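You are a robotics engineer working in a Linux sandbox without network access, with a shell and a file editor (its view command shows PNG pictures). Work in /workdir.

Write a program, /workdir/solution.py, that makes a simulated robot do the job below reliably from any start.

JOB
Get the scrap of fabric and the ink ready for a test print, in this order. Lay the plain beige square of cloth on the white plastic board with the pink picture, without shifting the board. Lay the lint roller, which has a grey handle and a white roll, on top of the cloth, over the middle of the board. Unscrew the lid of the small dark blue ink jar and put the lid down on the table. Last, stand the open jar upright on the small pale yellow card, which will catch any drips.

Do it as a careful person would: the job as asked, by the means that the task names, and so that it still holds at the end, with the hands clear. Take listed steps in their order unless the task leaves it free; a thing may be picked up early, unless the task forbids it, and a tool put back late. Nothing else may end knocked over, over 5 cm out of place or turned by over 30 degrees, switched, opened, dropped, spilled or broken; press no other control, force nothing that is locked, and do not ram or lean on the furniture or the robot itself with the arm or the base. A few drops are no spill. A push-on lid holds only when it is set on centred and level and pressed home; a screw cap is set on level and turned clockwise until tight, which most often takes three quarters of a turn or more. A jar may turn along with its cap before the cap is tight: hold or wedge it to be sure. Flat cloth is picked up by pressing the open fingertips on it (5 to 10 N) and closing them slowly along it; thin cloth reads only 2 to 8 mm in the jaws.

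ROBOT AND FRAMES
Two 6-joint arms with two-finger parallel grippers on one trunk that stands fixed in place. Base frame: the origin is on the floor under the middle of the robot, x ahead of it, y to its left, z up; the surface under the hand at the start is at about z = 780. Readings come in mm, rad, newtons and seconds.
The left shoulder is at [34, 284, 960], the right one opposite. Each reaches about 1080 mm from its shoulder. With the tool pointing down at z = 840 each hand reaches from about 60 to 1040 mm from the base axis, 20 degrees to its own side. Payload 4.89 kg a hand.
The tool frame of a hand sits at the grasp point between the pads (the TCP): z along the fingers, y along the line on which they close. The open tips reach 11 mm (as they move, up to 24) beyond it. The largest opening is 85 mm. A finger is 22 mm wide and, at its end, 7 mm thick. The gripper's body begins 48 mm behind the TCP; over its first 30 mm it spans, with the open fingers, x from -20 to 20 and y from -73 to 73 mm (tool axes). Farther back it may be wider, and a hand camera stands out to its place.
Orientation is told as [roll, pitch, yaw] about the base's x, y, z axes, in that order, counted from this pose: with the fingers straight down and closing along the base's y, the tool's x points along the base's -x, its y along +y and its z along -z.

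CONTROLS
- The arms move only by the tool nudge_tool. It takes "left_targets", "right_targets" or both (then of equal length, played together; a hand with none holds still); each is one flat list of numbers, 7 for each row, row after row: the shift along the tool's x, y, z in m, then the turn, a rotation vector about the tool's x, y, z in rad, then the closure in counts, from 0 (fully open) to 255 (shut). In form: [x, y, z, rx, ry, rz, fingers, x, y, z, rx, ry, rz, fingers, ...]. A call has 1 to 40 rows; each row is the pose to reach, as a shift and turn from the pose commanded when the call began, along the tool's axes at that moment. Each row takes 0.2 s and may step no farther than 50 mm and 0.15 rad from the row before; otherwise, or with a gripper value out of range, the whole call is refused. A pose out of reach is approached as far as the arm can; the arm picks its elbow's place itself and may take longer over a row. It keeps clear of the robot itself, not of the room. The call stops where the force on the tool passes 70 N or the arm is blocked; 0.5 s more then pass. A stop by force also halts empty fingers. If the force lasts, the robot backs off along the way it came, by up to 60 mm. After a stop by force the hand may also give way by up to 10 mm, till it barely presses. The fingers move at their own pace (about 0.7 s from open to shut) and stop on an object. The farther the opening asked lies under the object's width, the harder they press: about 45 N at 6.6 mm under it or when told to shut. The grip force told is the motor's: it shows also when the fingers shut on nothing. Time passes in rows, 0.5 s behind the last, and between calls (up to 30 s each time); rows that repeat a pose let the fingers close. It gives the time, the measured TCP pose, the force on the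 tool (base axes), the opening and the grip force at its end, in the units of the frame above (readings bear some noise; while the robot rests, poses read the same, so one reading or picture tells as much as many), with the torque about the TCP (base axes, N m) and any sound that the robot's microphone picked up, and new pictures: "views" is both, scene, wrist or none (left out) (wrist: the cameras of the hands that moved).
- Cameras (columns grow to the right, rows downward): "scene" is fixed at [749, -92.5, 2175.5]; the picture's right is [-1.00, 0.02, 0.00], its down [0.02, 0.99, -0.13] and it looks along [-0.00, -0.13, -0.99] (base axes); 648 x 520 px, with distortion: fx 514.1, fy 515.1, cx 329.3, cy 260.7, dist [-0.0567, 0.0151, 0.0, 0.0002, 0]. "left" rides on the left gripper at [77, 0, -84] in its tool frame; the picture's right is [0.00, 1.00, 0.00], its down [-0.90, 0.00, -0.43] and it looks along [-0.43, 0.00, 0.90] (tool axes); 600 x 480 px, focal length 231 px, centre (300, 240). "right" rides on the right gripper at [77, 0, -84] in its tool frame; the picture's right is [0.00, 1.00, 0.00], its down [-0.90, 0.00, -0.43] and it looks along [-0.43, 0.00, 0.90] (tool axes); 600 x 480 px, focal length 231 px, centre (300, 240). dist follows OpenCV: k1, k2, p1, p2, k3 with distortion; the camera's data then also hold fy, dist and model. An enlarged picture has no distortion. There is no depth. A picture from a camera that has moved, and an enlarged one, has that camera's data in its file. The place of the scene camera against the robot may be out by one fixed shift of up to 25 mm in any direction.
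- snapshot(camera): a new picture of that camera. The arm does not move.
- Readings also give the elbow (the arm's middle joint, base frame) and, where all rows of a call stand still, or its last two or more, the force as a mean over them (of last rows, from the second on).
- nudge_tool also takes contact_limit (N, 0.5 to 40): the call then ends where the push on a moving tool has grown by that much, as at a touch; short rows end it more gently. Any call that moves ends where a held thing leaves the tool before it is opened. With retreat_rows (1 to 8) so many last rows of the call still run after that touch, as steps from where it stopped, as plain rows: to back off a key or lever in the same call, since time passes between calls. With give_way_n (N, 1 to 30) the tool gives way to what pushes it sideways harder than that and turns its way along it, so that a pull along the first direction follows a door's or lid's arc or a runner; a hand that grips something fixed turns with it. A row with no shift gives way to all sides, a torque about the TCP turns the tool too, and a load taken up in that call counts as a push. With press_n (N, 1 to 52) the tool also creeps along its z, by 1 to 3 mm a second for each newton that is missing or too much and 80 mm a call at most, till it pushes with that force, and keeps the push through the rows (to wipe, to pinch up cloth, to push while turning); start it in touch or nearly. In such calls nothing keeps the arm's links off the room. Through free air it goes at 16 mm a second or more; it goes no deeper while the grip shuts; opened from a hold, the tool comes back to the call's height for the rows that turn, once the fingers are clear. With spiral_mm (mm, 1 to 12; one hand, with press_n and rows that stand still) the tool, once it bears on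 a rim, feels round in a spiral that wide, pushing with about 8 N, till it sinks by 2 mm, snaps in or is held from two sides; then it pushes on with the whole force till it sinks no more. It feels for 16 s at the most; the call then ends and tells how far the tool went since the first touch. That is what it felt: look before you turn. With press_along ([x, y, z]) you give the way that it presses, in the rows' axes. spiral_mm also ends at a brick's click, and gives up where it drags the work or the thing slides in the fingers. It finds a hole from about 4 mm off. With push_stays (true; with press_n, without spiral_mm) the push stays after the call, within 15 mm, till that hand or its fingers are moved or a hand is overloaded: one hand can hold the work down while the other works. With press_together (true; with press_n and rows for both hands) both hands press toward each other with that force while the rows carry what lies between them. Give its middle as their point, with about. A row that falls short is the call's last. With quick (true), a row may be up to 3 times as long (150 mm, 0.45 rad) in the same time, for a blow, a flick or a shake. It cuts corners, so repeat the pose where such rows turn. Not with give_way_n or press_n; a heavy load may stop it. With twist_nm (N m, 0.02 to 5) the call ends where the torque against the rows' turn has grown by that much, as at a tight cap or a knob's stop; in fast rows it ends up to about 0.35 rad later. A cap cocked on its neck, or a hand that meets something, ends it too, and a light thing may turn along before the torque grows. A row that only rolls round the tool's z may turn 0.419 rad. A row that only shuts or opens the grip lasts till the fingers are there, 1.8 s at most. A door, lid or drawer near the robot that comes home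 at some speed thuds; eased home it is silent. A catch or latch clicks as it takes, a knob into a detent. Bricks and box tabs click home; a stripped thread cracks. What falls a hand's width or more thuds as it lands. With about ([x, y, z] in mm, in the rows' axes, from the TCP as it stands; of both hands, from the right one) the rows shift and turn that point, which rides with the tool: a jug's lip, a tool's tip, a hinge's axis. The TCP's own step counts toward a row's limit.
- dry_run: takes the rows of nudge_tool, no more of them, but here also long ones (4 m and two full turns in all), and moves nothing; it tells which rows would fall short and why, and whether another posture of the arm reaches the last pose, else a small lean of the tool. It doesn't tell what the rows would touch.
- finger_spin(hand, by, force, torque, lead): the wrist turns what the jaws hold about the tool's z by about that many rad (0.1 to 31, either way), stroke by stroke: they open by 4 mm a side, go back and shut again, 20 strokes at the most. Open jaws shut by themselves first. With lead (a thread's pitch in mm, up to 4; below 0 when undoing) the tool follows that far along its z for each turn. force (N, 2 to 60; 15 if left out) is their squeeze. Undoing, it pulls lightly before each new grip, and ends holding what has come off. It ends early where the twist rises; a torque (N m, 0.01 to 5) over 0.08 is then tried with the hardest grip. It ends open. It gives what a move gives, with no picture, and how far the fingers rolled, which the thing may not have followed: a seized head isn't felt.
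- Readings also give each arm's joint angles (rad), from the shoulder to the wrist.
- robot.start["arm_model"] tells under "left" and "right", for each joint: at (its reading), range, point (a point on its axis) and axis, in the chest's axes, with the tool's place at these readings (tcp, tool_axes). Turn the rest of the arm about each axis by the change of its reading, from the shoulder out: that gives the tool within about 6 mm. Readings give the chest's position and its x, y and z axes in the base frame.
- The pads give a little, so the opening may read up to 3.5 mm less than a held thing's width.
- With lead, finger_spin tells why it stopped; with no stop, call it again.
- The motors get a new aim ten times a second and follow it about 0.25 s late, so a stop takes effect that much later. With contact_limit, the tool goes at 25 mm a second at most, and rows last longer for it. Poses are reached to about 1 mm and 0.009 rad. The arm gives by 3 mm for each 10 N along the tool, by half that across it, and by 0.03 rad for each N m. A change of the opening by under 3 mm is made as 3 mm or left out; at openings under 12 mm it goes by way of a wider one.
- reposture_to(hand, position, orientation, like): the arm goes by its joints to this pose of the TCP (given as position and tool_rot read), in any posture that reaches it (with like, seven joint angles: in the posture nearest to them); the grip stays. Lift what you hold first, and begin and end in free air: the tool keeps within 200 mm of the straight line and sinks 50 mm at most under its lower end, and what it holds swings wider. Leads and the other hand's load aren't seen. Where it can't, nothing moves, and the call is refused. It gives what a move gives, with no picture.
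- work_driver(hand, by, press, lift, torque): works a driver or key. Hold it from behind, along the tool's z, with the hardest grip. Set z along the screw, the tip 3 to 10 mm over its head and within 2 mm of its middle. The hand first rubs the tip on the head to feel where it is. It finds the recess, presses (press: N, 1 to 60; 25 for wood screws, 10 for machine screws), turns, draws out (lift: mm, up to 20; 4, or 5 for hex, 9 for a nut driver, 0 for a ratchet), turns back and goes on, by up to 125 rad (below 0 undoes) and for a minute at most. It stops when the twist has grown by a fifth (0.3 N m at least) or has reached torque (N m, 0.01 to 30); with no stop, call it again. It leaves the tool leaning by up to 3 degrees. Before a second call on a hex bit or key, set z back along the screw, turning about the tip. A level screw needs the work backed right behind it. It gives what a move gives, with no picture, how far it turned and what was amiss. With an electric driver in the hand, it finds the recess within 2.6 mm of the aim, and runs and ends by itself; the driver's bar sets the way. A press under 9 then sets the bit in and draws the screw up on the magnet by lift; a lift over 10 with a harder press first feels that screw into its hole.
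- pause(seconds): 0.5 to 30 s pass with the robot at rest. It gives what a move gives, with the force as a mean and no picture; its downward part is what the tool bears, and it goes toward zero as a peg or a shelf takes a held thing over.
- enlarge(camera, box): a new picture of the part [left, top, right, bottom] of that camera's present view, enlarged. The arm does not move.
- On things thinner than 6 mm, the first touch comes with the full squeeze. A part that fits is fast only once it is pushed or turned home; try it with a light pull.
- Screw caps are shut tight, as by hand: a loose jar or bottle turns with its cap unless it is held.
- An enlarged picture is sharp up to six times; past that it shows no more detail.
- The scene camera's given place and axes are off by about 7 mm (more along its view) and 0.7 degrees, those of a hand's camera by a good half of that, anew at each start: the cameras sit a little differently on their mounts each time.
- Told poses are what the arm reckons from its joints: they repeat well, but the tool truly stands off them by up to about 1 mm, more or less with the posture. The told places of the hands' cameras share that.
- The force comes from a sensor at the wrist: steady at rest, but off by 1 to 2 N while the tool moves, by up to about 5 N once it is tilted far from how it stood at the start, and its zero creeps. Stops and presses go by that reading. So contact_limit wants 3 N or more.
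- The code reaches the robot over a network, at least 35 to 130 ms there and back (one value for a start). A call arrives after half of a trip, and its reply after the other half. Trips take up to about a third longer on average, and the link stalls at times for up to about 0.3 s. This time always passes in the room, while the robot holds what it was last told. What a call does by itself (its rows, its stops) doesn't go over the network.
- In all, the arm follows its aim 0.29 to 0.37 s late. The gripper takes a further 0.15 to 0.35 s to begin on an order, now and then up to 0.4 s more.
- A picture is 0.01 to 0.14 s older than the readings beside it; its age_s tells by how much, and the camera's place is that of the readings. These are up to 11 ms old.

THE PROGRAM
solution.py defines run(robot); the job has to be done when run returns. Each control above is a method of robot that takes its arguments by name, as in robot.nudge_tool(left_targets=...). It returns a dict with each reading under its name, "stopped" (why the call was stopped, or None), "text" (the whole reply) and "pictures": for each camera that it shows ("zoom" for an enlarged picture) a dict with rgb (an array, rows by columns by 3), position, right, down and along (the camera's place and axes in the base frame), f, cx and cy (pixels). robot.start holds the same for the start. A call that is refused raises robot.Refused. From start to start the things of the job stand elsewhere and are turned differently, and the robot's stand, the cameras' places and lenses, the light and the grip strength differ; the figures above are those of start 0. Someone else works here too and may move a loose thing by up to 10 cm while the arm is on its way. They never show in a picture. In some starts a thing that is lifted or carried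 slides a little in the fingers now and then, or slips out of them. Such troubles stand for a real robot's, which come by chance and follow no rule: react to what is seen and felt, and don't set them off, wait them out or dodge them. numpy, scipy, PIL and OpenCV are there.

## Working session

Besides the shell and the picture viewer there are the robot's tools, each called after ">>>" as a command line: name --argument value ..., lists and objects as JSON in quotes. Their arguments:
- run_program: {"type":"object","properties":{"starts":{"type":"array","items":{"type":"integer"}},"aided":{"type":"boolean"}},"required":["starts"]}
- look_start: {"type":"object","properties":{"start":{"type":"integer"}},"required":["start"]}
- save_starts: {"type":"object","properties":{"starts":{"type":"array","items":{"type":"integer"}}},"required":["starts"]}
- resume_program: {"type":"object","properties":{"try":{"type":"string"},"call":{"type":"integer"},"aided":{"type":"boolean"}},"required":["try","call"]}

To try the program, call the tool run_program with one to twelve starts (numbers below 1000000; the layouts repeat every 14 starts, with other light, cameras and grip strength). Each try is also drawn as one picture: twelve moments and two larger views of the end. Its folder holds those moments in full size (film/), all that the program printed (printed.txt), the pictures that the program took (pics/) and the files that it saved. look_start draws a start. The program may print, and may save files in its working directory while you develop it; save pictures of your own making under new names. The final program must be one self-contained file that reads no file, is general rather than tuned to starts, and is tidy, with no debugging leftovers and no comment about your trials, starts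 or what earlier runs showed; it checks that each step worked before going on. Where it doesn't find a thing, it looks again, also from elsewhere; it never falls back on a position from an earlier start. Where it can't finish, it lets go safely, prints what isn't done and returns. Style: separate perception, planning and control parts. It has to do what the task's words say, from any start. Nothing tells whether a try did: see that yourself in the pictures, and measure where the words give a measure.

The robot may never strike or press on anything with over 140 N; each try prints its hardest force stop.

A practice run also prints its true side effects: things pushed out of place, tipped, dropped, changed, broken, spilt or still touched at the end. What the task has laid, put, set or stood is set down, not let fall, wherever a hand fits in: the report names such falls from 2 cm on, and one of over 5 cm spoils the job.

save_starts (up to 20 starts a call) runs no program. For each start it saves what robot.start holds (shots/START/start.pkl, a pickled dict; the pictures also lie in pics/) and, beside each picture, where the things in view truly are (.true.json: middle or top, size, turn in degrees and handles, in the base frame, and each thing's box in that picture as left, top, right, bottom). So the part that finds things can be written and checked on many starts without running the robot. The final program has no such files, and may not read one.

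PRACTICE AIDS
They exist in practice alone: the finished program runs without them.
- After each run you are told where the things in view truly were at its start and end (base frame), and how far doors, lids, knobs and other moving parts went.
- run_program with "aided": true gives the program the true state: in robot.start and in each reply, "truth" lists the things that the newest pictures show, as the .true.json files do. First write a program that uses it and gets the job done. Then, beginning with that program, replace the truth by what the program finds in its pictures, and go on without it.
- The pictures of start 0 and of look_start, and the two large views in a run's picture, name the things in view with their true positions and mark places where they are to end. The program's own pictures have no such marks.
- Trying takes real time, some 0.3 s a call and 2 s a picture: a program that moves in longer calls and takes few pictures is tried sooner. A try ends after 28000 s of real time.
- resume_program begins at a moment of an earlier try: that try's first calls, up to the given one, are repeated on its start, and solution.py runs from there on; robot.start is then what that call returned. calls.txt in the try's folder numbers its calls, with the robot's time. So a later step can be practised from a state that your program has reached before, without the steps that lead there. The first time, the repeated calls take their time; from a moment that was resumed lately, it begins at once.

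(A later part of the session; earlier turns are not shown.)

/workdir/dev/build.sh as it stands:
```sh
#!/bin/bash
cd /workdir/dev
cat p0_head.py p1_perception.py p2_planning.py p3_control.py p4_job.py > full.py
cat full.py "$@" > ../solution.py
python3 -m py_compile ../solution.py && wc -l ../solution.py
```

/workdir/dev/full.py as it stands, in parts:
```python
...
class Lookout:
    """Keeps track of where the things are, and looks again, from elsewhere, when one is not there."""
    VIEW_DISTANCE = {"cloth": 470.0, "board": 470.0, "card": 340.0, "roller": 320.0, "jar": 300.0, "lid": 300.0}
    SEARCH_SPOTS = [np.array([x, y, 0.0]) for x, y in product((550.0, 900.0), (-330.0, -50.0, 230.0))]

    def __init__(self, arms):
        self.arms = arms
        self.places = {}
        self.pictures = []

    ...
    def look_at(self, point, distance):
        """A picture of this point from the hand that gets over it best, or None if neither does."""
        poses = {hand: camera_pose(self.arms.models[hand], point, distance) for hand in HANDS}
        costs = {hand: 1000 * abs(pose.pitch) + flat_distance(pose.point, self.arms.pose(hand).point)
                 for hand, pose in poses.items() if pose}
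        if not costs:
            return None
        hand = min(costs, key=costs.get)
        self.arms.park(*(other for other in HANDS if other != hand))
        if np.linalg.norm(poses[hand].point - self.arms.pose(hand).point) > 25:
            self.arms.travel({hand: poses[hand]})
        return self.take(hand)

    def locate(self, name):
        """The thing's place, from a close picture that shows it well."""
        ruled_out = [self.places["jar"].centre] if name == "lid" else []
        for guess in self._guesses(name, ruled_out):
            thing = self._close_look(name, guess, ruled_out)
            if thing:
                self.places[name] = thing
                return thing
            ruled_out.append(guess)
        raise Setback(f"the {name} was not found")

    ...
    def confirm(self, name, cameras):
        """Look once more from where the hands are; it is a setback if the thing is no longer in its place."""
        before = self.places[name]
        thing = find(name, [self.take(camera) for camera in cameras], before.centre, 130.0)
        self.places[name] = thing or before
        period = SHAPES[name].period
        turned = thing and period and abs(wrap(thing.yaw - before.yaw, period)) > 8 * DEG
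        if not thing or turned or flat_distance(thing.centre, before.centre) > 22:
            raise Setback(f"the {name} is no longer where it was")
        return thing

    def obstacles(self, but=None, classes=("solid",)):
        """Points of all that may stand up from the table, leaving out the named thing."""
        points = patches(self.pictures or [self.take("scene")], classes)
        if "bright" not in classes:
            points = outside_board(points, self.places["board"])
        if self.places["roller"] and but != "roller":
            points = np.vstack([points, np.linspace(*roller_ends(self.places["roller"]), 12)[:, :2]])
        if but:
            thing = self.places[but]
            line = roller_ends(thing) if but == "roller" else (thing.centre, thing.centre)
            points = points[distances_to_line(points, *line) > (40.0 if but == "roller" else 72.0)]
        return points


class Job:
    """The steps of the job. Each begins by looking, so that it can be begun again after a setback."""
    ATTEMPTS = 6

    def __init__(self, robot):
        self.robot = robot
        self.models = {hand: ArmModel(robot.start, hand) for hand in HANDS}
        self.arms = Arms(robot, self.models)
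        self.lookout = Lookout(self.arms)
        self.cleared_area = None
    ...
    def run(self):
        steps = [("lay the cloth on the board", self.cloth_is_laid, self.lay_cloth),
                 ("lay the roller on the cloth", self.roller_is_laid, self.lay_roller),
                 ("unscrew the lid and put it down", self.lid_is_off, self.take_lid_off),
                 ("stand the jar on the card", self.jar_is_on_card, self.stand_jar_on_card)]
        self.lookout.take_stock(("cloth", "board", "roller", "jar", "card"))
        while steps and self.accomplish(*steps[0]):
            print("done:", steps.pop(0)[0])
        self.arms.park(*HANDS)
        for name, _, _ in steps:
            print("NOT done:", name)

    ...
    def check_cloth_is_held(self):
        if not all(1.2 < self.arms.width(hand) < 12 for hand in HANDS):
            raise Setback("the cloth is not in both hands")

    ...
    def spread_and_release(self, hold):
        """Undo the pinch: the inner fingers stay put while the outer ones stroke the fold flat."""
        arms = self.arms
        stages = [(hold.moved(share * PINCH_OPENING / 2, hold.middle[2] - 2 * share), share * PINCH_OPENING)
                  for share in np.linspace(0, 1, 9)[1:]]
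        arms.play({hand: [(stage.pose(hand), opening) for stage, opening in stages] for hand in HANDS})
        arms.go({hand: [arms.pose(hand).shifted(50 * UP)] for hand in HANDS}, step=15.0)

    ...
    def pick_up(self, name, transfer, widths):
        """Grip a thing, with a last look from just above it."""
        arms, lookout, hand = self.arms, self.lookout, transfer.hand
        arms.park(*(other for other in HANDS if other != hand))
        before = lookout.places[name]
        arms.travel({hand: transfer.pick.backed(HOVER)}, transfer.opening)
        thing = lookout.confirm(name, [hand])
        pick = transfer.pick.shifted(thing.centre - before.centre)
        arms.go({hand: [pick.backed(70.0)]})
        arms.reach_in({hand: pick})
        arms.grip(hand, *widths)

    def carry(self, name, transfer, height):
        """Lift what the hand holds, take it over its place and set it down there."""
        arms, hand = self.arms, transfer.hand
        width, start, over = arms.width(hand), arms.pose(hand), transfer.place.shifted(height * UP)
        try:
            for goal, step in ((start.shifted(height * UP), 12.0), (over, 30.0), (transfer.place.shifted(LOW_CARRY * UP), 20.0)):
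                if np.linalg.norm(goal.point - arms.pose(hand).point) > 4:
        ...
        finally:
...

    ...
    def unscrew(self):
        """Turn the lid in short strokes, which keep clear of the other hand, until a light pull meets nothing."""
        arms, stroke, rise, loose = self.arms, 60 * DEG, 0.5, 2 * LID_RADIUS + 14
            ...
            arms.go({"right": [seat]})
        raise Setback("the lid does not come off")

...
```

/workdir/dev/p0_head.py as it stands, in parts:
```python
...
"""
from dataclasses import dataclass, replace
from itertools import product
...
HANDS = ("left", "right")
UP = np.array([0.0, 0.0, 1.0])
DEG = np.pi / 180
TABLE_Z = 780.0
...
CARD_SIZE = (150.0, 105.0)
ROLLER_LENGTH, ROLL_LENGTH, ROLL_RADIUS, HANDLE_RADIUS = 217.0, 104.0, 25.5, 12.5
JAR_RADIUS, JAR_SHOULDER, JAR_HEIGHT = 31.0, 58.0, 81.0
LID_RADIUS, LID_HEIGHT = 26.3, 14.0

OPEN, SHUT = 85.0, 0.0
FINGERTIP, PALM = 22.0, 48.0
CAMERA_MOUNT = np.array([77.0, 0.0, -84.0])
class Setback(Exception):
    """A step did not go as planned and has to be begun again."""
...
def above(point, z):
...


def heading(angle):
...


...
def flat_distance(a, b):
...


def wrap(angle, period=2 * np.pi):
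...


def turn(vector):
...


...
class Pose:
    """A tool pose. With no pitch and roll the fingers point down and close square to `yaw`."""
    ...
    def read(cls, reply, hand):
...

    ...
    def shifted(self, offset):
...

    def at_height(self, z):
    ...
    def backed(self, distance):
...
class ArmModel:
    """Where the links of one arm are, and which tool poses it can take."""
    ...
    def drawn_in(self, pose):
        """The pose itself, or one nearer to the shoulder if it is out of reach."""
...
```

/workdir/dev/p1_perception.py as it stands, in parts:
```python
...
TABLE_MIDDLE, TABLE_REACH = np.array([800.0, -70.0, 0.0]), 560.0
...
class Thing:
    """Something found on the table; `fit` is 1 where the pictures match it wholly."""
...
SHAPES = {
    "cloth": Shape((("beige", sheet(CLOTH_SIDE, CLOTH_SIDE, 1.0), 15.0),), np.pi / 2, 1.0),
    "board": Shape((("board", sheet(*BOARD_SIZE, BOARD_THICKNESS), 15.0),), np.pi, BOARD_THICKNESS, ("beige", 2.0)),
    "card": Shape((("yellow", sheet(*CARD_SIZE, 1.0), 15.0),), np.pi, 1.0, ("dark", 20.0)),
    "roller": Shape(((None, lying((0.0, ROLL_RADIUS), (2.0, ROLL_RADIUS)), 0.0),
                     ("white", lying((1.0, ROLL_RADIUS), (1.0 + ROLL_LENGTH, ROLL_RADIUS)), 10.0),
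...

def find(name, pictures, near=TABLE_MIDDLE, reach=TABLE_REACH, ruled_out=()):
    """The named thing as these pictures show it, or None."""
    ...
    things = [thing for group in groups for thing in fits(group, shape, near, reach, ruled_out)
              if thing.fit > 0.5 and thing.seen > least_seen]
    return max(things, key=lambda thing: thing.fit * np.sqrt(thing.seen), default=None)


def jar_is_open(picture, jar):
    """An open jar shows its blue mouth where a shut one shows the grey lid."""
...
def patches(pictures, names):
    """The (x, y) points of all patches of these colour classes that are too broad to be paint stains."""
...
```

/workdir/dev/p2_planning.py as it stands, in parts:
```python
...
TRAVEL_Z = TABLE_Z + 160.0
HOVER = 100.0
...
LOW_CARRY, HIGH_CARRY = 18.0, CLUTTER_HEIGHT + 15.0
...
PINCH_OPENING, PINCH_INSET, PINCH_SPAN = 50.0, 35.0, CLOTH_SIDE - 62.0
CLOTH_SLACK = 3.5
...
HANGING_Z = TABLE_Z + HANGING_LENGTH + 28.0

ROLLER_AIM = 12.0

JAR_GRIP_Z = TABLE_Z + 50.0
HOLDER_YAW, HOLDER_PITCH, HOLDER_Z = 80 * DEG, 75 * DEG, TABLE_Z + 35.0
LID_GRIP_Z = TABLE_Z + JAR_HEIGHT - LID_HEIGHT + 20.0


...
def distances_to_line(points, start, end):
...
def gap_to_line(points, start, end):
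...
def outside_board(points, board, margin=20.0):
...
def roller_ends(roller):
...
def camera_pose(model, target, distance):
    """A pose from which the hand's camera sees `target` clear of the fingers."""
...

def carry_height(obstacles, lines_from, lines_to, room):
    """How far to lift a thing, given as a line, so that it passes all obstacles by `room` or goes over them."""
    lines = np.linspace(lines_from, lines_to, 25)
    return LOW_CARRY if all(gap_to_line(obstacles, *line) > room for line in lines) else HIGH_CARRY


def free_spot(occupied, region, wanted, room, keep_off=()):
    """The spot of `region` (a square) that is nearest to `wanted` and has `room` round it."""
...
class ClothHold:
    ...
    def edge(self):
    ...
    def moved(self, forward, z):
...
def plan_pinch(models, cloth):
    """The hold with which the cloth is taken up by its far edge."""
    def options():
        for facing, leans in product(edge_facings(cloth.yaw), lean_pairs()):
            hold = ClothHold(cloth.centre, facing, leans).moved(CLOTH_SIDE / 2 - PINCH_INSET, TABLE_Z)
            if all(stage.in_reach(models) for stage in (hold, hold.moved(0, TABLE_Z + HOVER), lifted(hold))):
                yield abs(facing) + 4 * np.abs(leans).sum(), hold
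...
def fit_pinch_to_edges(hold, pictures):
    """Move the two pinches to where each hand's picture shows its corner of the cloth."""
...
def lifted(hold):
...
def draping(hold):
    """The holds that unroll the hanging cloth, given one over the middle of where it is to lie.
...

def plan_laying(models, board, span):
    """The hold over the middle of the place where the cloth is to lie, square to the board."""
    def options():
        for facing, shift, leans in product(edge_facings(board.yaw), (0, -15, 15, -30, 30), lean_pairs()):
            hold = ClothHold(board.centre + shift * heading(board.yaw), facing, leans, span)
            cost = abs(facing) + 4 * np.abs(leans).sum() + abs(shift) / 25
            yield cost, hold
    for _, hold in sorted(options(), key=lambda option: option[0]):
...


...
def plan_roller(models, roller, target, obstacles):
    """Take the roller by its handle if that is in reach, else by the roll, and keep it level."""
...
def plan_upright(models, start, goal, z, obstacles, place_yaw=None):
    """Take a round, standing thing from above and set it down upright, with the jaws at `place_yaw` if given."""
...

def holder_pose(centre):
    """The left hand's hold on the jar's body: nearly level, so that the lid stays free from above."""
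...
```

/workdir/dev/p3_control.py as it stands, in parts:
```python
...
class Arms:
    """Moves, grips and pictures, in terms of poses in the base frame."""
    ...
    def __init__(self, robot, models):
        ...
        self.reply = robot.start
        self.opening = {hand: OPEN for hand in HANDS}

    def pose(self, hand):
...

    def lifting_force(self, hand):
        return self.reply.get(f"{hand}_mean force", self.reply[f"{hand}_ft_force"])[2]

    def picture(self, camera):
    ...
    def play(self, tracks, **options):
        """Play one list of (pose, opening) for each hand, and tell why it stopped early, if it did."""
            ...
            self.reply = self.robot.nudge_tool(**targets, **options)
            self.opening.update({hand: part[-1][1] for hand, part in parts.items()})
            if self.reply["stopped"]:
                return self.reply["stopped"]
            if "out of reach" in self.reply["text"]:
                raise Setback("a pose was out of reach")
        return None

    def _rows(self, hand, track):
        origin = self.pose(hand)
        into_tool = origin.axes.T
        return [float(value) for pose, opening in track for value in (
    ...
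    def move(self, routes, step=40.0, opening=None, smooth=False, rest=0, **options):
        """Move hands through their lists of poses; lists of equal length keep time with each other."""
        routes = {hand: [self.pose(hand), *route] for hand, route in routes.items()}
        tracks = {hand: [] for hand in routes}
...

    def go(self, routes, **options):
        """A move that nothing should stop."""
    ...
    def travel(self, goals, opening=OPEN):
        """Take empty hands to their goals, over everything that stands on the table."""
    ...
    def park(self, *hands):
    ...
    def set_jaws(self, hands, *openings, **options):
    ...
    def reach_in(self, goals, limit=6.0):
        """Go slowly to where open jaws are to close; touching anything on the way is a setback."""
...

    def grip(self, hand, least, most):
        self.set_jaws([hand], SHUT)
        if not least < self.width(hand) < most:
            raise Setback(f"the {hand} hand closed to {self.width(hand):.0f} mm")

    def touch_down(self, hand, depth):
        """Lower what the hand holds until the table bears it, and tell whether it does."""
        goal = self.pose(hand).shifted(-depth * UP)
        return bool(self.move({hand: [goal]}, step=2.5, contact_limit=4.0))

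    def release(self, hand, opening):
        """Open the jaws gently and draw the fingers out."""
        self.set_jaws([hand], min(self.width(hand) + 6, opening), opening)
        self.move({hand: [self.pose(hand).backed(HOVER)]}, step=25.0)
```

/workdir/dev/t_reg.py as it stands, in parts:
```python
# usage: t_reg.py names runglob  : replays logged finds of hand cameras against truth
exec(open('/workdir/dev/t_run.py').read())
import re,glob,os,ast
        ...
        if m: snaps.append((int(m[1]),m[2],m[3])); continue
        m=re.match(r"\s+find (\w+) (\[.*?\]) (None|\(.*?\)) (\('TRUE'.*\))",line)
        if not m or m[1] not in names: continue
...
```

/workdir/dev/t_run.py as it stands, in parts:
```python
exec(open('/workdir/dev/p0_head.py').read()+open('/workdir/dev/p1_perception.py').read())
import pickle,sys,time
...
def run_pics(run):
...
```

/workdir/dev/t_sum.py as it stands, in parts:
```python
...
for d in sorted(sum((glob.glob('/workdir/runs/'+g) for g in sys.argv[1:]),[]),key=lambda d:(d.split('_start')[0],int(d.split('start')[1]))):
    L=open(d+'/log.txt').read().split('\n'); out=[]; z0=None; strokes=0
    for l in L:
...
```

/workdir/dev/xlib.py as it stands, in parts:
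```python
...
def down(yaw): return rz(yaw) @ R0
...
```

```bash
cd /workdir/dev; cp -r . ../dev_013 2>/dev/null; python3 - <<'E'
def sub(path, pairs):
    s=open(path).read()
    for a,b in pairs:
        assert s.count(a)==1,(path,a,s.count(a))
        s=s.replace(a,b)
    open(path,'w').write(s)

sub('p0_head.py',[('from dataclasses import','from contextlib import suppress\nfrom dataclasses import'),
 ('OPEN, SHUT = 85.0, 0.0\n','OPEN, SHUT, EMPTY = 85.0, 0.0, 1.2\nGRIP_WIDTHS = {"cloth": (EMPTY, 12.0), "roller": (12.0, 60.0), "jar": (55.0, 68.0), "lid": (46.0, 58.0)}\n')])

sub('p1_perception.py',[('def find(name, pictures, near=TABLE_MIDDLE, reach=TABLE_REACH, ruled_out=()):','def find(name, pictures, near=TABLE_MIDDLE, reach=TABLE_REACH, ruled_out=(), least_fit=0.5):'),
 ('if thing.fit > 0.5 and','if thing.fit > least_fit and')])

sub('p2_planning.py',[('''    lines = np.linspace(lines_from, lines_to, 25)
    return LOW_CARRY if all(gap_to_line(obstacles, *line) > room for line in lines) else HIGH_CARRY
''','''    gaps = np.array([distances_to_line(obstacles, *line) for line in np.linspace(line_from, line_to, 25)])
    return LOW_CARRY if np.all(gaps > np.minimum(room, gaps[0] - 3.0)) else HIGH_CARRY
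'''),('def carry_height(obstacles, lines_from, lines_to, room):','def carry_height(obstacles, line_from, line_to, room):'),
 ('ROLLER_AIM = 12.0','ROLLER_AIM, ROLLER_CARRY = 12.0, 35.0')])

sub('p3_control.py',[('''        self.opening = {hand: OPEN for hand in HANDS}
''','''        self.aim = {hand: self.pose(hand) for hand in HANDS}
        self.opening = {hand: OPEN for hand in HANDS}
'''),
('''    def lifting_force(self, hand):
        return self.reply.get(f"{hand}_mean force", self.reply[f"{hand}_ft_force"])[2]
''','''    def holds(self, hand, name):
        least, most = GRIP_WIDTHS[name]
        return least < self.width(hand) < most

    def lifting_force(self, hand):
        return self.reply[f"{hand}_ft_force"][2]
'''),
('''            self.opening.update({hand: part[-1][1] for hand, part in parts.items()})
            if self.reply["stopped"]:
                return self.reply["stopped"]
            if "out of reach" in self.reply["text"]:
                raise Setback("a pose was out of reach")
        return None

    def _rows(self, hand, track):
        origin = self.pose(hand)
''','''            stopped, fell_short = self.reply["stopped"], "out of reach" in self.reply["text"]
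            for hand, part in parts.items():
                self._note_aim(hand, *part[-1], stopped or fell_short or "press_n" in options)
            if stopped:
                return stopped
            if fell_short:
                raise Setback("a pose was out of reach")
        return None

    def _note_aim(self, hand, pose, opening, diverted):
        """Rows count from the commanded pose. A load can leave a hand some mm off it, until its next long move."""
        moved_far = np.linalg.norm(pose.point - self.aim[hand].point) > 10
        self.aim[hand] = self.pose(hand) if diverted or moved_far else pose
        self.opening[hand] = opening

    def _rows(self, hand, track):
        origin = self.aim[hand]
'''),
('routes = {hand: [self.pose(hand), *route]','routes = {hand: [self.aim[hand], *route]'),
('''    def grip(self, hand, least, most):
        self.set_jaws([hand], SHUT)
        if not least < self.width(hand) < most:
            raise Setback(f"the {hand} hand closed to {self.width(hand):.0f} mm")

    def touch_down(self, hand, depth):
        """Lower what the hand holds until the table bears it, and tell whether it does."""
        goal = self.pose(hand).shifted(-depth * UP)
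        return bool(self.move({hand: [goal]}, step=2.5, contact_limit=4.0))

    def release(self, hand, opening):
        """Open the jaws gently and draw the fingers out."""
        self.set_jaws([hand], min(self.width(hand) + 6, opening), opening)
        self.move({hand: [self.pose(hand).backed(HOVER)]}, step=25.0)
''','''    def grip(self, hand, name):
        self.set_jaws([hand], SHUT)
        if not self.holds(hand, name):
            raise Setback(f"the {hand} hand closed to {self.width(hand):.0f} mm, which is not the {name}")

    def touch_down(self, hands, depth):
        """Lower what the hands hold until the table bears it."""
        self.move({hand: [self.pose(hand).shifted(-depth * UP)] for hand in hands}, step=2.5, contact_limit=4.0)

    def release(self, hand, least=0.0):
        """Open the jaws gently and draw the fingers out."""
        width = self.width(hand)
        self.set_jaws([hand], width + 6, min(OPEN, max(width + 24, least)))
        self.withdraw(hand)

    def withdraw(self, hand):
        stages = [self.pose(hand).backed(share * HOVER) for share in (0.25, 0.5, 0.75, 1.0)]
        self.move({hand: [*map(self.models[hand].drawn_in, stages)]}, step=26.0)

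    def let_go(self):
        """Set down whatever the hands hold, open them and draw them back."""
        shut = [hand for hand in reversed(HANDS) if self.opening[hand] == SHUT]
        if shut:
            self.set_jaws(shut, SHUT)
        if all(hand in shut and self.holds(hand, "cloth") for hand in HANDS):
            self.touch_down(HANDS, self.pose("left").point[2] - TABLE_Z - FINGERTIP)
        for hand in reversed(HANDS):
            height = self.pose(hand).point[2] - TABLE_Z
            if hand in shut and self.width(hand) > EMPTY:
                self.touch_down([hand], height - FINGERTIP + 4)
                self.release(hand, PINCH_OPENING)
            elif height < HOVER:
                self.withdraw(hand)
''')])
E
cat > p4_job.py <<'E'

# ----------------------------------------------------------------- the job

class Lookout:
    """Keeps track of where the things are, and looks again, from elsewhere, when one is not there."""
    VIEW_DISTANCE = {"cloth": 470.0, "board": 470.0, "card": 340.0, "roller": 320.0, "jar": 300.0, "lid": 300.0}
    SEARCH_SPOTS = [np.array([x, y, 0.0]) for x, y in product((550.0, 900.0), (-330.0, -50.0, 230.0))]

    def __init__(self, arms):
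        self.arms = arms
        self.places = dict.fromkeys(SHAPES)
        self.pictures = []

    def forget_pictures(self):
        self.pictures = []

    def take(self, camera):
        self.pictures.append(self.arms.picture(camera))
        return self.pictures[-1]

    def overview(self):
        self.arms.park(*HANDS)
        return self.take("scene")

    def take_stock(self, names):
        scene = self.overview()
        for name in names:
            self.places[name] = find(name, [scene])

    def look_at(self, point, distance):
        """A picture of this point from the hand that gets over it best, or None if neither does."""
        poses = {hand: camera_pose(self.arms.models[hand], point, distance) for hand in HANDS}
        costs = {hand: 1000 * abs(pose.pitch) + flat_distance(pose.point, self.arms.pose(hand).point)
                 for hand, pose in poses.items() if pose}
        if not costs:
            return None
        hand = min(costs, key=costs.get)
        self.arms.park(*(other for other in HANDS if other != hand))
        if np.linalg.norm(poses[hand].point - self.arms.pose(hand).point) > 25:
            self.arms.travel({hand: poses[hand]})
        return self.take(hand)

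    def locate(self, name):
        """The thing's place, from a close picture that shows it well."""
        ruled_out = [self.places["jar"].centre] if name == "lid" else []
        for guess in self._guesses(name, ruled_out):
            thing = self._close_look(name, guess, ruled_out)
            if thing:
                self.places[name] = thing
                return thing
            ruled_out.append(guess)
        raise Setback(f"the {name} was not found")

    def _guesses(self, name, ruled_out):
        if self.places[name]:
            yield self.places[name].centre
        scene = self.overview()
        for _ in range(2):
            thing = find(name, [scene], ruled_out=ruled_out)
            if thing:
                yield thing.centre
        for spot in self.SEARCH_SPOTS:
            picture = self.look_at(spot, 450.0)
            thing = picture and find(name, [picture], spot, 300.0, ruled_out)
            if thing:
                yield thing.centre

    def _close_look(self, name, guess, ruled_out):
        thing = None
        for _ in range(3):
            picture = self.look_at(guess, self.VIEW_DISTANCE[name])
            thing = picture and find(name, [picture], guess, 150.0, ruled_out)
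            if not thing or flat_distance(thing.centre, guess) < 50:
                break
            guess = thing.centre
        return thing

    def confirm(self, name, cameras):
        """Look once more from where the hands are; it is a setback if the thing is no longer in its place."""
        before = self.places[name]
        thing = find(name, [self.take(camera) for camera in cameras], before.centre, 130.0, least_fit=0.35)
        self.places[name] = thing or before
        period = SHAPES[name].period
        turned = thing and period and abs(wrap(thing.yaw - before.yaw, period)) > 8 * DEG
        if not thing or turned or flat_distance(thing.centre, before.centre) > 22:
            raise Setback(f"the {name} is no longer where it was")
        return thing

    def obstacles(self, but=None, classes=("solid",)):
        """Points of all that may stand up from the table, leaving out the named thing."""
        points = patches(self.pictures, classes)
        if "bright" not in classes:
            points = outside_board(points, self.places["board"])
        if self.places["roller"] and but != "roller":
            points = np.vstack([points, np.linspace(*roller_ends(self.places["roller"]), 12)[:, :2]])
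        if but:
            thing = self.places[but]
            line = roller_ends(thing) if but == "roller" else (thing.centre, thing.centre)
            points = points[distances_to_line(points, *line) > (72.0 if but == "jar" else 40.0)]
        return points


class Job:
    """The steps of the job. Each begins by looking, so that it can be begun again after a setback."""
    ATTEMPTS = 6

    def __init__(self, robot):
        self.failures = (Setback, robot.Refused)
        self.models = {hand: ArmModel(robot.start, hand) for hand in HANDS}
        self.arms = Arms(robot, self.models)
        self.lookout = Lookout(self.arms)
        self.cleared_area = None
        self.lid_was_turned = False
        self.set_down = set()

    def run(self):
        """Go through the steps, then once more to see that each still holds."""
        steps = [("lay the cloth on the board", self.cloth_is_laid, self.lay_cloth),
                 ("lay the roller on the cloth", self.roller_is_laid, self.lay_roller),
                 ("unscrew the lid and put it down", self.lid_is_off, self.take_lid_off),
                 ("stand the jar on the card", self.jar_is_on_card, self.stand_jar_on_card)]
        with suppress(*self.failures):
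            self.lookout.take_stock(("cloth", "board", "roller", "jar", "card"))
        undone = self.work_through(steps) or self.work_through(steps)
        with suppress(*self.failures):
            self.arms.park(*HANDS)
        print("Not done: " + "; ".join(undone) if undone else "The job is done.")

    def work_through(self, steps):
        """The names of the steps that remain undone."""
        for number, step in enumerate(steps):
            if not self.accomplish(*step):
                return [name for name, _, _ in steps[number:]]
        return []

    def accomplish(self, name, is_done, act):
        for attempt in range(self.ATTEMPTS + 1):
            try:
                self.lookout.forget_pictures()
                if is_done():
                    return True
                if attempt < self.ATTEMPTS:
                    act()
            except self.failures as setback:
                print(f"Setback ({name}): {setback}")
                with suppress(*self.failures):
                    self.arms.let_go()
        return False

    # The cloth

    def cloth_is_laid(self):
        board, cloth = self.lookout.locate("board"), self.lookout.locate("cloth")
        self.cleared_area = self.cleared_area or cloth
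        along, across, _ = np.abs((cloth.centre - board.centre) @ turn(UP * board.yaw))
        return along < 55 and across < 35 and abs(wrap(cloth.yaw - board.yaw, np.pi / 2)) < 15 * DEG

    def lay_cloth(self):
        lookout = self.lookout
        if "roller" in self.set_down:
            raise Setback("the cloth cannot be laid anew under the roller")
        obstacles = lookout.obstacles()
        target = plan_laying(self.models, lookout.places["board"])
        hold = lifted(self.pinch_cloth())
        self.carry_cloth([hold], 32.0)
        for _ in range(3):
            hanging, ahead, *down = draping(replace(target, span=hold.span))
            rise = carry_height(obstacles, hold.edge(), hanging.edge(), 30.0) - LOW_CARRY
            over = [stage.moved(0, HANGING_Z + rise) for stage in (hold, hanging)] if rise else []
            self.carry_cloth([*over, hanging], 32.0)
            hold = hanging
            lookout.places["cloth"] = Thing(target.middle, target.facing)
            with suppress(Setback):
                lookout.confirm("board", HANDS)
                break
            with suppress(Setback):
                target = plan_laying(self.models, lookout.places["board"])
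        self.carry_cloth([ahead], 18.0, smooth=False)
        self.carry_cloth(down, 4.0, smooth=False)
        self.spread_and_release(down[-1])

    def pinch_cloth(self):
        arms, lookout = self.arms, self.lookout
        hold = plan_pinch(self.models, lookout.places["cloth"])
        arms.travel(hold.moved(0, TABLE_Z + HOVER).poses(), PINCH_OPENING)
        lookout.confirm("cloth", HANDS)
        hold = fit_pinch_to_edges(hold, dict(zip(HANDS, lookout.pictures[-2:])))
        arms.go({hand: [pose] for hand, pose in hold.moved(0, TABLE_Z + 30).poses().items()})
        arms.reach_in(hold.moved(0, TABLE_Z + 6).poses())
        lookout.confirm("cloth", HANDS)
        arms.set_jaws(HANDS, *[PINCH_OPENING] * 5, press_n=7.0)
        arms.set_jaws(HANDS, *np.linspace(PINCH_OPENING, 14.0, 8)[1:], SHUT, press_n=7.0)
        self.check_cloth_is_held()
        hold = replace(hold, span=hold.span - CLOTH_SLACK)
        self.carry_cloth([hold.moved(-5, TABLE_Z + 30)], 10.0, smooth=False)
        return hold

    def check_cloth_is_held(self):
        if not all(self.arms.holds(hand, "cloth") for hand in HANDS):
            raise Setback("the cloth is not in both hands")

    def carry_cloth(self, holds, step, smooth=True):
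        self.arms.go({hand: [hold.pose(hand) for hold in holds] for hand in HANDS}, step=step, smooth=smooth)
        self.check_cloth_is_held()

    def spread_and_release(self, hold):
        """Undo the pinch: the inner fingers stay put while the outer ones stroke the fold flat."""
        arms = self.arms
        stages = [(hold.moved(share * PINCH_OPENING / 2, hold.middle[2] - 2 * share), share * PINCH_OPENING)
                  for share in np.linspace(0, 1, 9)[1:]]
        arms.play({hand: [(stage.pose(hand), opening) for stage, opening in stages] for hand in HANDS})
        arms.go({hand: [arms.pose(hand).shifted(50 * UP)] for hand in HANDS}, step=15.0)

    # Things that one hand moves

    def pick_up(self, name, transfer):
        """Grip a thing, with a last look from just above it."""
        arms, lookout, hand = self.arms, self.lookout, transfer.hand
        arms.park(*(other for other in HANDS if other != hand))
        before = lookout.places[name]
        arms.travel({hand: transfer.pick.backed(HOVER)}, transfer.opening)
        thing = lookout.confirm(name, [hand])
        pick = transfer.pick.shifted(thing.centre - before.centre)
        arms.go({hand: [pick.backed(70.0)]})
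        arms.reach_in({hand: pick})
        arms.grip(hand, name)

    def carry(self, name, transfer, height, **guard):
        """Lift what the hand holds, take it over its place and set it down there."""
        arms, hand = self.arms, transfer.hand
        width, start, thing = arms.width(hand), arms.pose(hand), self.lookout.places[name]
        legs = [(start.shifted(height * UP), 12.0), (transfer.place.shifted(height * UP), 30.0)]
        if height > LOW_CARRY:
            legs.append((transfer.place.shifted(LOW_CARRY * UP), 20.0))
        self.set_down.discard(name)
        try:
            for goal, step in legs:
                arms.go({hand: [self.models[hand].drawn_in(goal)]}, step=step, smooth=True, **guard)
                self.check_grip(name, hand, width)
            arms.touch_down([hand], LOW_CARRY + 8)
            self.check_grip(name, hand, width)
        finally:
            swing = arms.pose(hand).yaw - start.yaw
            centre = arms.pose(hand).point + turn(UP * swing) @ (thing.centre - start.point)
            self.lookout.places[name] = Thing(above(centre, 0.0), thing.yaw + swing)
        arms.release(hand)
        self.set_down.add(name)

    def check_grip(self, name, hand, width):
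        if self.arms.width(hand) < width - 6:
            raise Setback(f"the {name} slipped")

    def move_upright(self, name, goal, grip_z, place_yaw=None):
        """Move the jar or the lid, slowly and ready to stop if it slips and drags."""
        start, obstacles = self.lookout.places[name].centre, self.lookout.obstacles(but=name)
        transfer = plan_upright(self.models, start, goal, grip_z, obstacles, place_yaw)
        height = carry_height(obstacles, [start] * 2, [goal] * 2, JAR_RADIUS + 30)
        self.pick_up(name, transfer)
        self.carry(name, transfer, height, contact_limit=7.0)

    # The roller

    def roller_is_laid(self):
        board, roller = self.lookout.locate("board"), self.lookout.locate("roller")
        return "roller" in self.set_down and flat_distance(roller.centre, board.centre) < 35

    def lay_roller(self):
        lookout = self.lookout
        roller, board, obstacles = lookout.places["roller"], lookout.places["board"], lookout.obstacles(but="roller")
        transfer = plan_roller(self.models, roller, board.centre, obstacles)
        laid = Thing(board.centre, roller.yaw + transfer.place.yaw - transfer.pick.yaw)
        height = carry_height(obstacles, roller_ends(roller), roller_ends(laid), ROLL_RADIUS + 10)
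        self.pick_up("roller", transfer)
        self.carry("roller", transfer, max(height, ROLLER_CARRY))

    # The jar and its lid

    def jar_looks_open(self):
        jar = self.lookout.locate("jar")
        return self.lid_was_turned and jar_is_open(self.lookout.pictures[-1], jar)

    def lid_is_off(self):
        return "lid" in self.set_down and bool(self.jar_looks_open() or self.lookout.locate("lid"))

    def take_lid_off(self):
        """Open the jar where the cloth has left room for two hands; a lid that has fallen is taken up again."""
        lookout, area = self.lookout, self.cleared_area
        is_open = self.jar_looks_open()
        if is_open:
            lookout.locate("lid")
        lookout.look_at(area.centre, 400.0)
        occupied = lookout.obstacles(but="lid" if is_open else "jar", classes=("solid", "bright"))
        jar_spot = lookout.places["jar"].centre if is_open else plan_jar_spot(occupied, area)
        lid_spot = plan_lid_spot(occupied, area, jar_spot, lookout.places["card"])
        if is_open:
            self.move_upright("lid", lid_spot, FALLEN_LID_GRIP_Z)
        else:
            self.move_upright("jar", jar_spot, JAR_GRIP_Z, HOLDER_YAW - np.pi / 2)
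            self.hold_jar(jar_spot)
            self.unscrew(jar_spot)
            self.put_lid_down(lid_spot)
            self.arms.release("left")

    def hold_jar(self, spot):
        arms, hold = self.arms, holder_pose(spot)
        arms.travel({"right": Pose(above(spot - 60 * heading(HOLDER_YAW), TRAVEL_Z + 30), HOLDER_YAW)})
        arms.travel({"left": hold.backed(HOVER).at_height(TRAVEL_Z)})
        arms.go({"left": [hold.backed(HOVER), hold.backed(60.0)]}, step=25.0)
        self.lookout.confirm("jar", ["right"])
        arms.reach_in({"left": hold}, limit=8.0)
        arms.grip("left", "jar")
        self.lookout.places["jar"] = Thing(spot)

    def unscrew(self, spot):
        """Turn the lid in short strokes, which keep clear of the other hand, until a light pull meets nothing."""
        arms, loose = self.arms, 2 * LID_RADIUS + 14
        seat = Pose(above(spot, LID_GRIP_Z), HOLDER_YAW - STROKE / 2)
        arms.go({"right": [seat.at_height(TRAVEL_Z), seat.backed(25.0)]}, opening=loose)
        arms.reach_in({"right": seat})
        self.lid_was_turned = True
        for count in range(16):
            arms.grip("right", "lid")
            gripping = arms.pose("right")
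            arms.go({"right": [Pose(gripping.point + STROKE_RISE * UP, seat.yaw + STROKE)]})
            axis = arms.pose("right").point
            if count >= 4 and self.lid_comes_away():
                return
            arms.set_jaws(["right"], loose)
            seat = replace(seat, point=above(axis, LID_GRIP_Z + STROKE_RISE * min(count + 1, 6)))
            arms.go({"right": [seat]})
        raise Setback("the lid does not come off")

    def lid_comes_away(self):
        arms = self.arms
        before = arms.lifting_force("right")
        stopped = arms.move({"right": [arms.pose("right").shifted(12 * UP)]}, step=1.5, contact_limit=9.0)
        if not arms.holds("right", "lid"):
            raise Setback("the lid slipped")
        return not stopped and min(before, 0.0) - arms.lifting_force("right") < 4.0

    def put_lid_down(self, spot):
        arms = self.arms
        width, clear = arms.width("right"), arms.pose("right").at_height(LID_GRIP_Z + LID_HEIGHT + 10)
        over = replace(clear, point=above(spot, clear.point[2]))
        try:
            arms.go({"right": [clear]}, step=6.0, contact_limit=9.0)
            arms.go({"right": [over, over.at_height(TABLE_Z + FINGERTIP + 25)]}, step=25.0, smooth=True)
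            arms.touch_down(["right"], 32.0)
            self.check_grip("lid", "right", width)
        finally:
            self.lookout.places["lid"] = Thing(above(arms.pose("right").point, 0.0))
        arms.release("right")
        self.set_down.add("lid")
        self.set_down.discard("jar")

    def jar_is_on_card(self):
        card, jar = self.lookout.locate("card"), self.lookout.locate("jar")
        offset = np.abs((jar.centre - card.centre) @ turn(UP * card.yaw))[:2]
        return "jar" in self.set_down and bool(np.all(offset < np.array(CARD_SIZE) / 2 - JAR_RADIUS - 3))

    def stand_jar_on_card(self):
        self.move_upright("jar", self.lookout.places["card"].centre, JAR_GRIP_Z)


def run(robot):
    Job(robot).run()
E
python3 - <<'E'
def sub(path, pairs):
    s=open(path).read()
    for a,b in pairs:
        assert s.count(a)==1,(path,a,s.count(a))
        s=s.replace(a,b)
    open(path,'w').write(s)
import os; os.chdir('/workdir/dev')
sub('p2_planning.py',[('def plan_laying(models, board, span):','def plan_laying(models, board):'),('facing, leans, span)\n            cost = abs(facing) + 4 * np.abs(leans).sum() + abs(shift) / 25\n            yield cost, hold','facing, leans)\n            yield abs(facing) + 4 * np.abs(leans).sum() + abs(shift) / 25, hold'),
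('LID_GRIP_Z = TABLE_Z + JAR_HEIGHT - LID_HEIGHT + 20.0\n','LID_GRIP_Z, FALLEN_LID_GRIP_Z = TABLE_Z + JAR_HEIGHT - LID_HEIGHT + 20.0, TABLE_Z + FINGERTIP + 2.0\nSTROKE, STROKE_RISE = 60 * DEG, 0.5\n'),
('def holder_pose(centre):','''def plan_jar_spot(occupied, area):
    return free_spot(occupied, area, area.centre + [30.0, -30.0, 0.0], 90.0)


def plan_lid_spot(occupied, area, jar_spot, card):
    """A place for the lid, off the jar's way to the card."""
    way = (jar_spot, card.centre if card else jar_spot, 110.0)
    return free_spot(occupied, area, jar_spot + [-90.0, -70.0, 0.0], 55.0, [way])


def holder_pose(centre):''')])
sub('p4_job.py',[('        self.set_down.add("lid")\n        self.set_down.discard("jar")\n','        self.set_down.add("lid")\n')])
E
cat > x.py <<'E'
exec(open('t_run.py').read())
import re,glob,ast
from dataclasses import replace
for d in sorted(glob.glob('/workdir/runs/013_*')):
    L=open(d+'/log.txt').read().split('\n')
    i=[k for k,l in enumerate(L) if 'lay_roller/carry/release' in l]
    if not i: continue
    k=[k for k in range(i[-1],len(L)) if 'find board' in L[k]][0]
    n=int(L[k-1].split()[0]); T=ast.literal_eval(re.search(r"\('TRUE'.*\)",[l for l in L if 'find cloth' in l][-1])[0])
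    P=run_pics(d.split('/')[-1]); near=np.array([*T[1][:2],0.]); out=[]
    base=SHAPES['cloth']
    for cov in ((),('white',10.),('white',20.)):
        SHAPES['cloth']=replace(base,covered_by=cov)
        t=find('cloth',[P[n]],near,150.,least_fit=0.); out.append((round(flat_distance(t.centre,near)),round(t.fit,2),round(t.seen,2)))
    SHAPES['cloth']=base
    print(d[-8:],out)
E
python3 x.py
```

```text
3_start1 [(4, 0.57, 1.0), (4, 0.74, 0.78), (4, 0.74, 0.69)]
_start10 [(5, 0.58, 1.0), (5, 0.8, 0.76), (5, 0.8, 0.66)]
_start12 [(6, 0.44, 1.0), (9, 0.74, 0.64), (11, 0.73, 0.52)]
_start13 [(3, 0.47, 1.0), (4, 0.72, 0.71), (6, 0.71, 0.61)]
3_start3 [(9, 0.56, 1.0), (9, 0.75, 0.78), (9, 0.76, 0.68)]
3_start4 [(10, 0.54, 1.0), (10, 0.78, 0.76), (10, 0.79, 0.67)]
3_start5 [(3, 0.58, 1.0), (3, 0.75, 0.75), (3, 0.74, 0.65)]
3_start6 [(3, 0.63, 1.0), (3, 0.81, 0.81), (3, 0.8, 0.69)]
3_start7 [(13, 0.52, 1.0), (11, 0.76, 0.74), (11, 0.76, 0.65)]
3_start8 [(8, 0.59, 1.0), (4, 0.84, 0.73), (4, 0.85, 0.6)]
3_start9 [(5, 0.56, 1.0), (5, 0.77, 0.75), (5, 0.78, 0.66)]
```

```bash
cd /workdir/dev; sed -i 's/sheet(CLOTH_SIDE, CLOTH_SIDE, 1.0), 15.0),), np.pi \/ 2, 1.0),/sheet(CLOTH_SIDE, CLOTH_SIDE, 1.0), 15.0),), np.pi \/ 2, 1.0, ("white", 10.0)),/' p1_perception.py; grep -n '"cloth": Shape' p1_perception.py; ./build.sh dbg.py; python3 -m pyflakes full.py 2>/dev/null; timeout 400 python3 t_reg.py cloth '013_start1*' '013_start[2-5]'
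```

```text
218:    "cloth": Shape((("beige", sheet(CLOTH_SIDE, CLOTH_SIDE, 1.0), 15.0),), np.pi / 2, 1.0, ("white", 10.0)),
1254 ../solution.py
('cloth', 'look_at') 17 miss 0 err med/max 5.5 9.8 fit min/med 0.81 0.92 seen min 0.78 along -1.5 3.6
('cloth', 'confirm') 9 miss 0 err med/max 3.5 5.8 fit min/med 0.85 0.89 seen min 0.94 along -1.7 3.2
```

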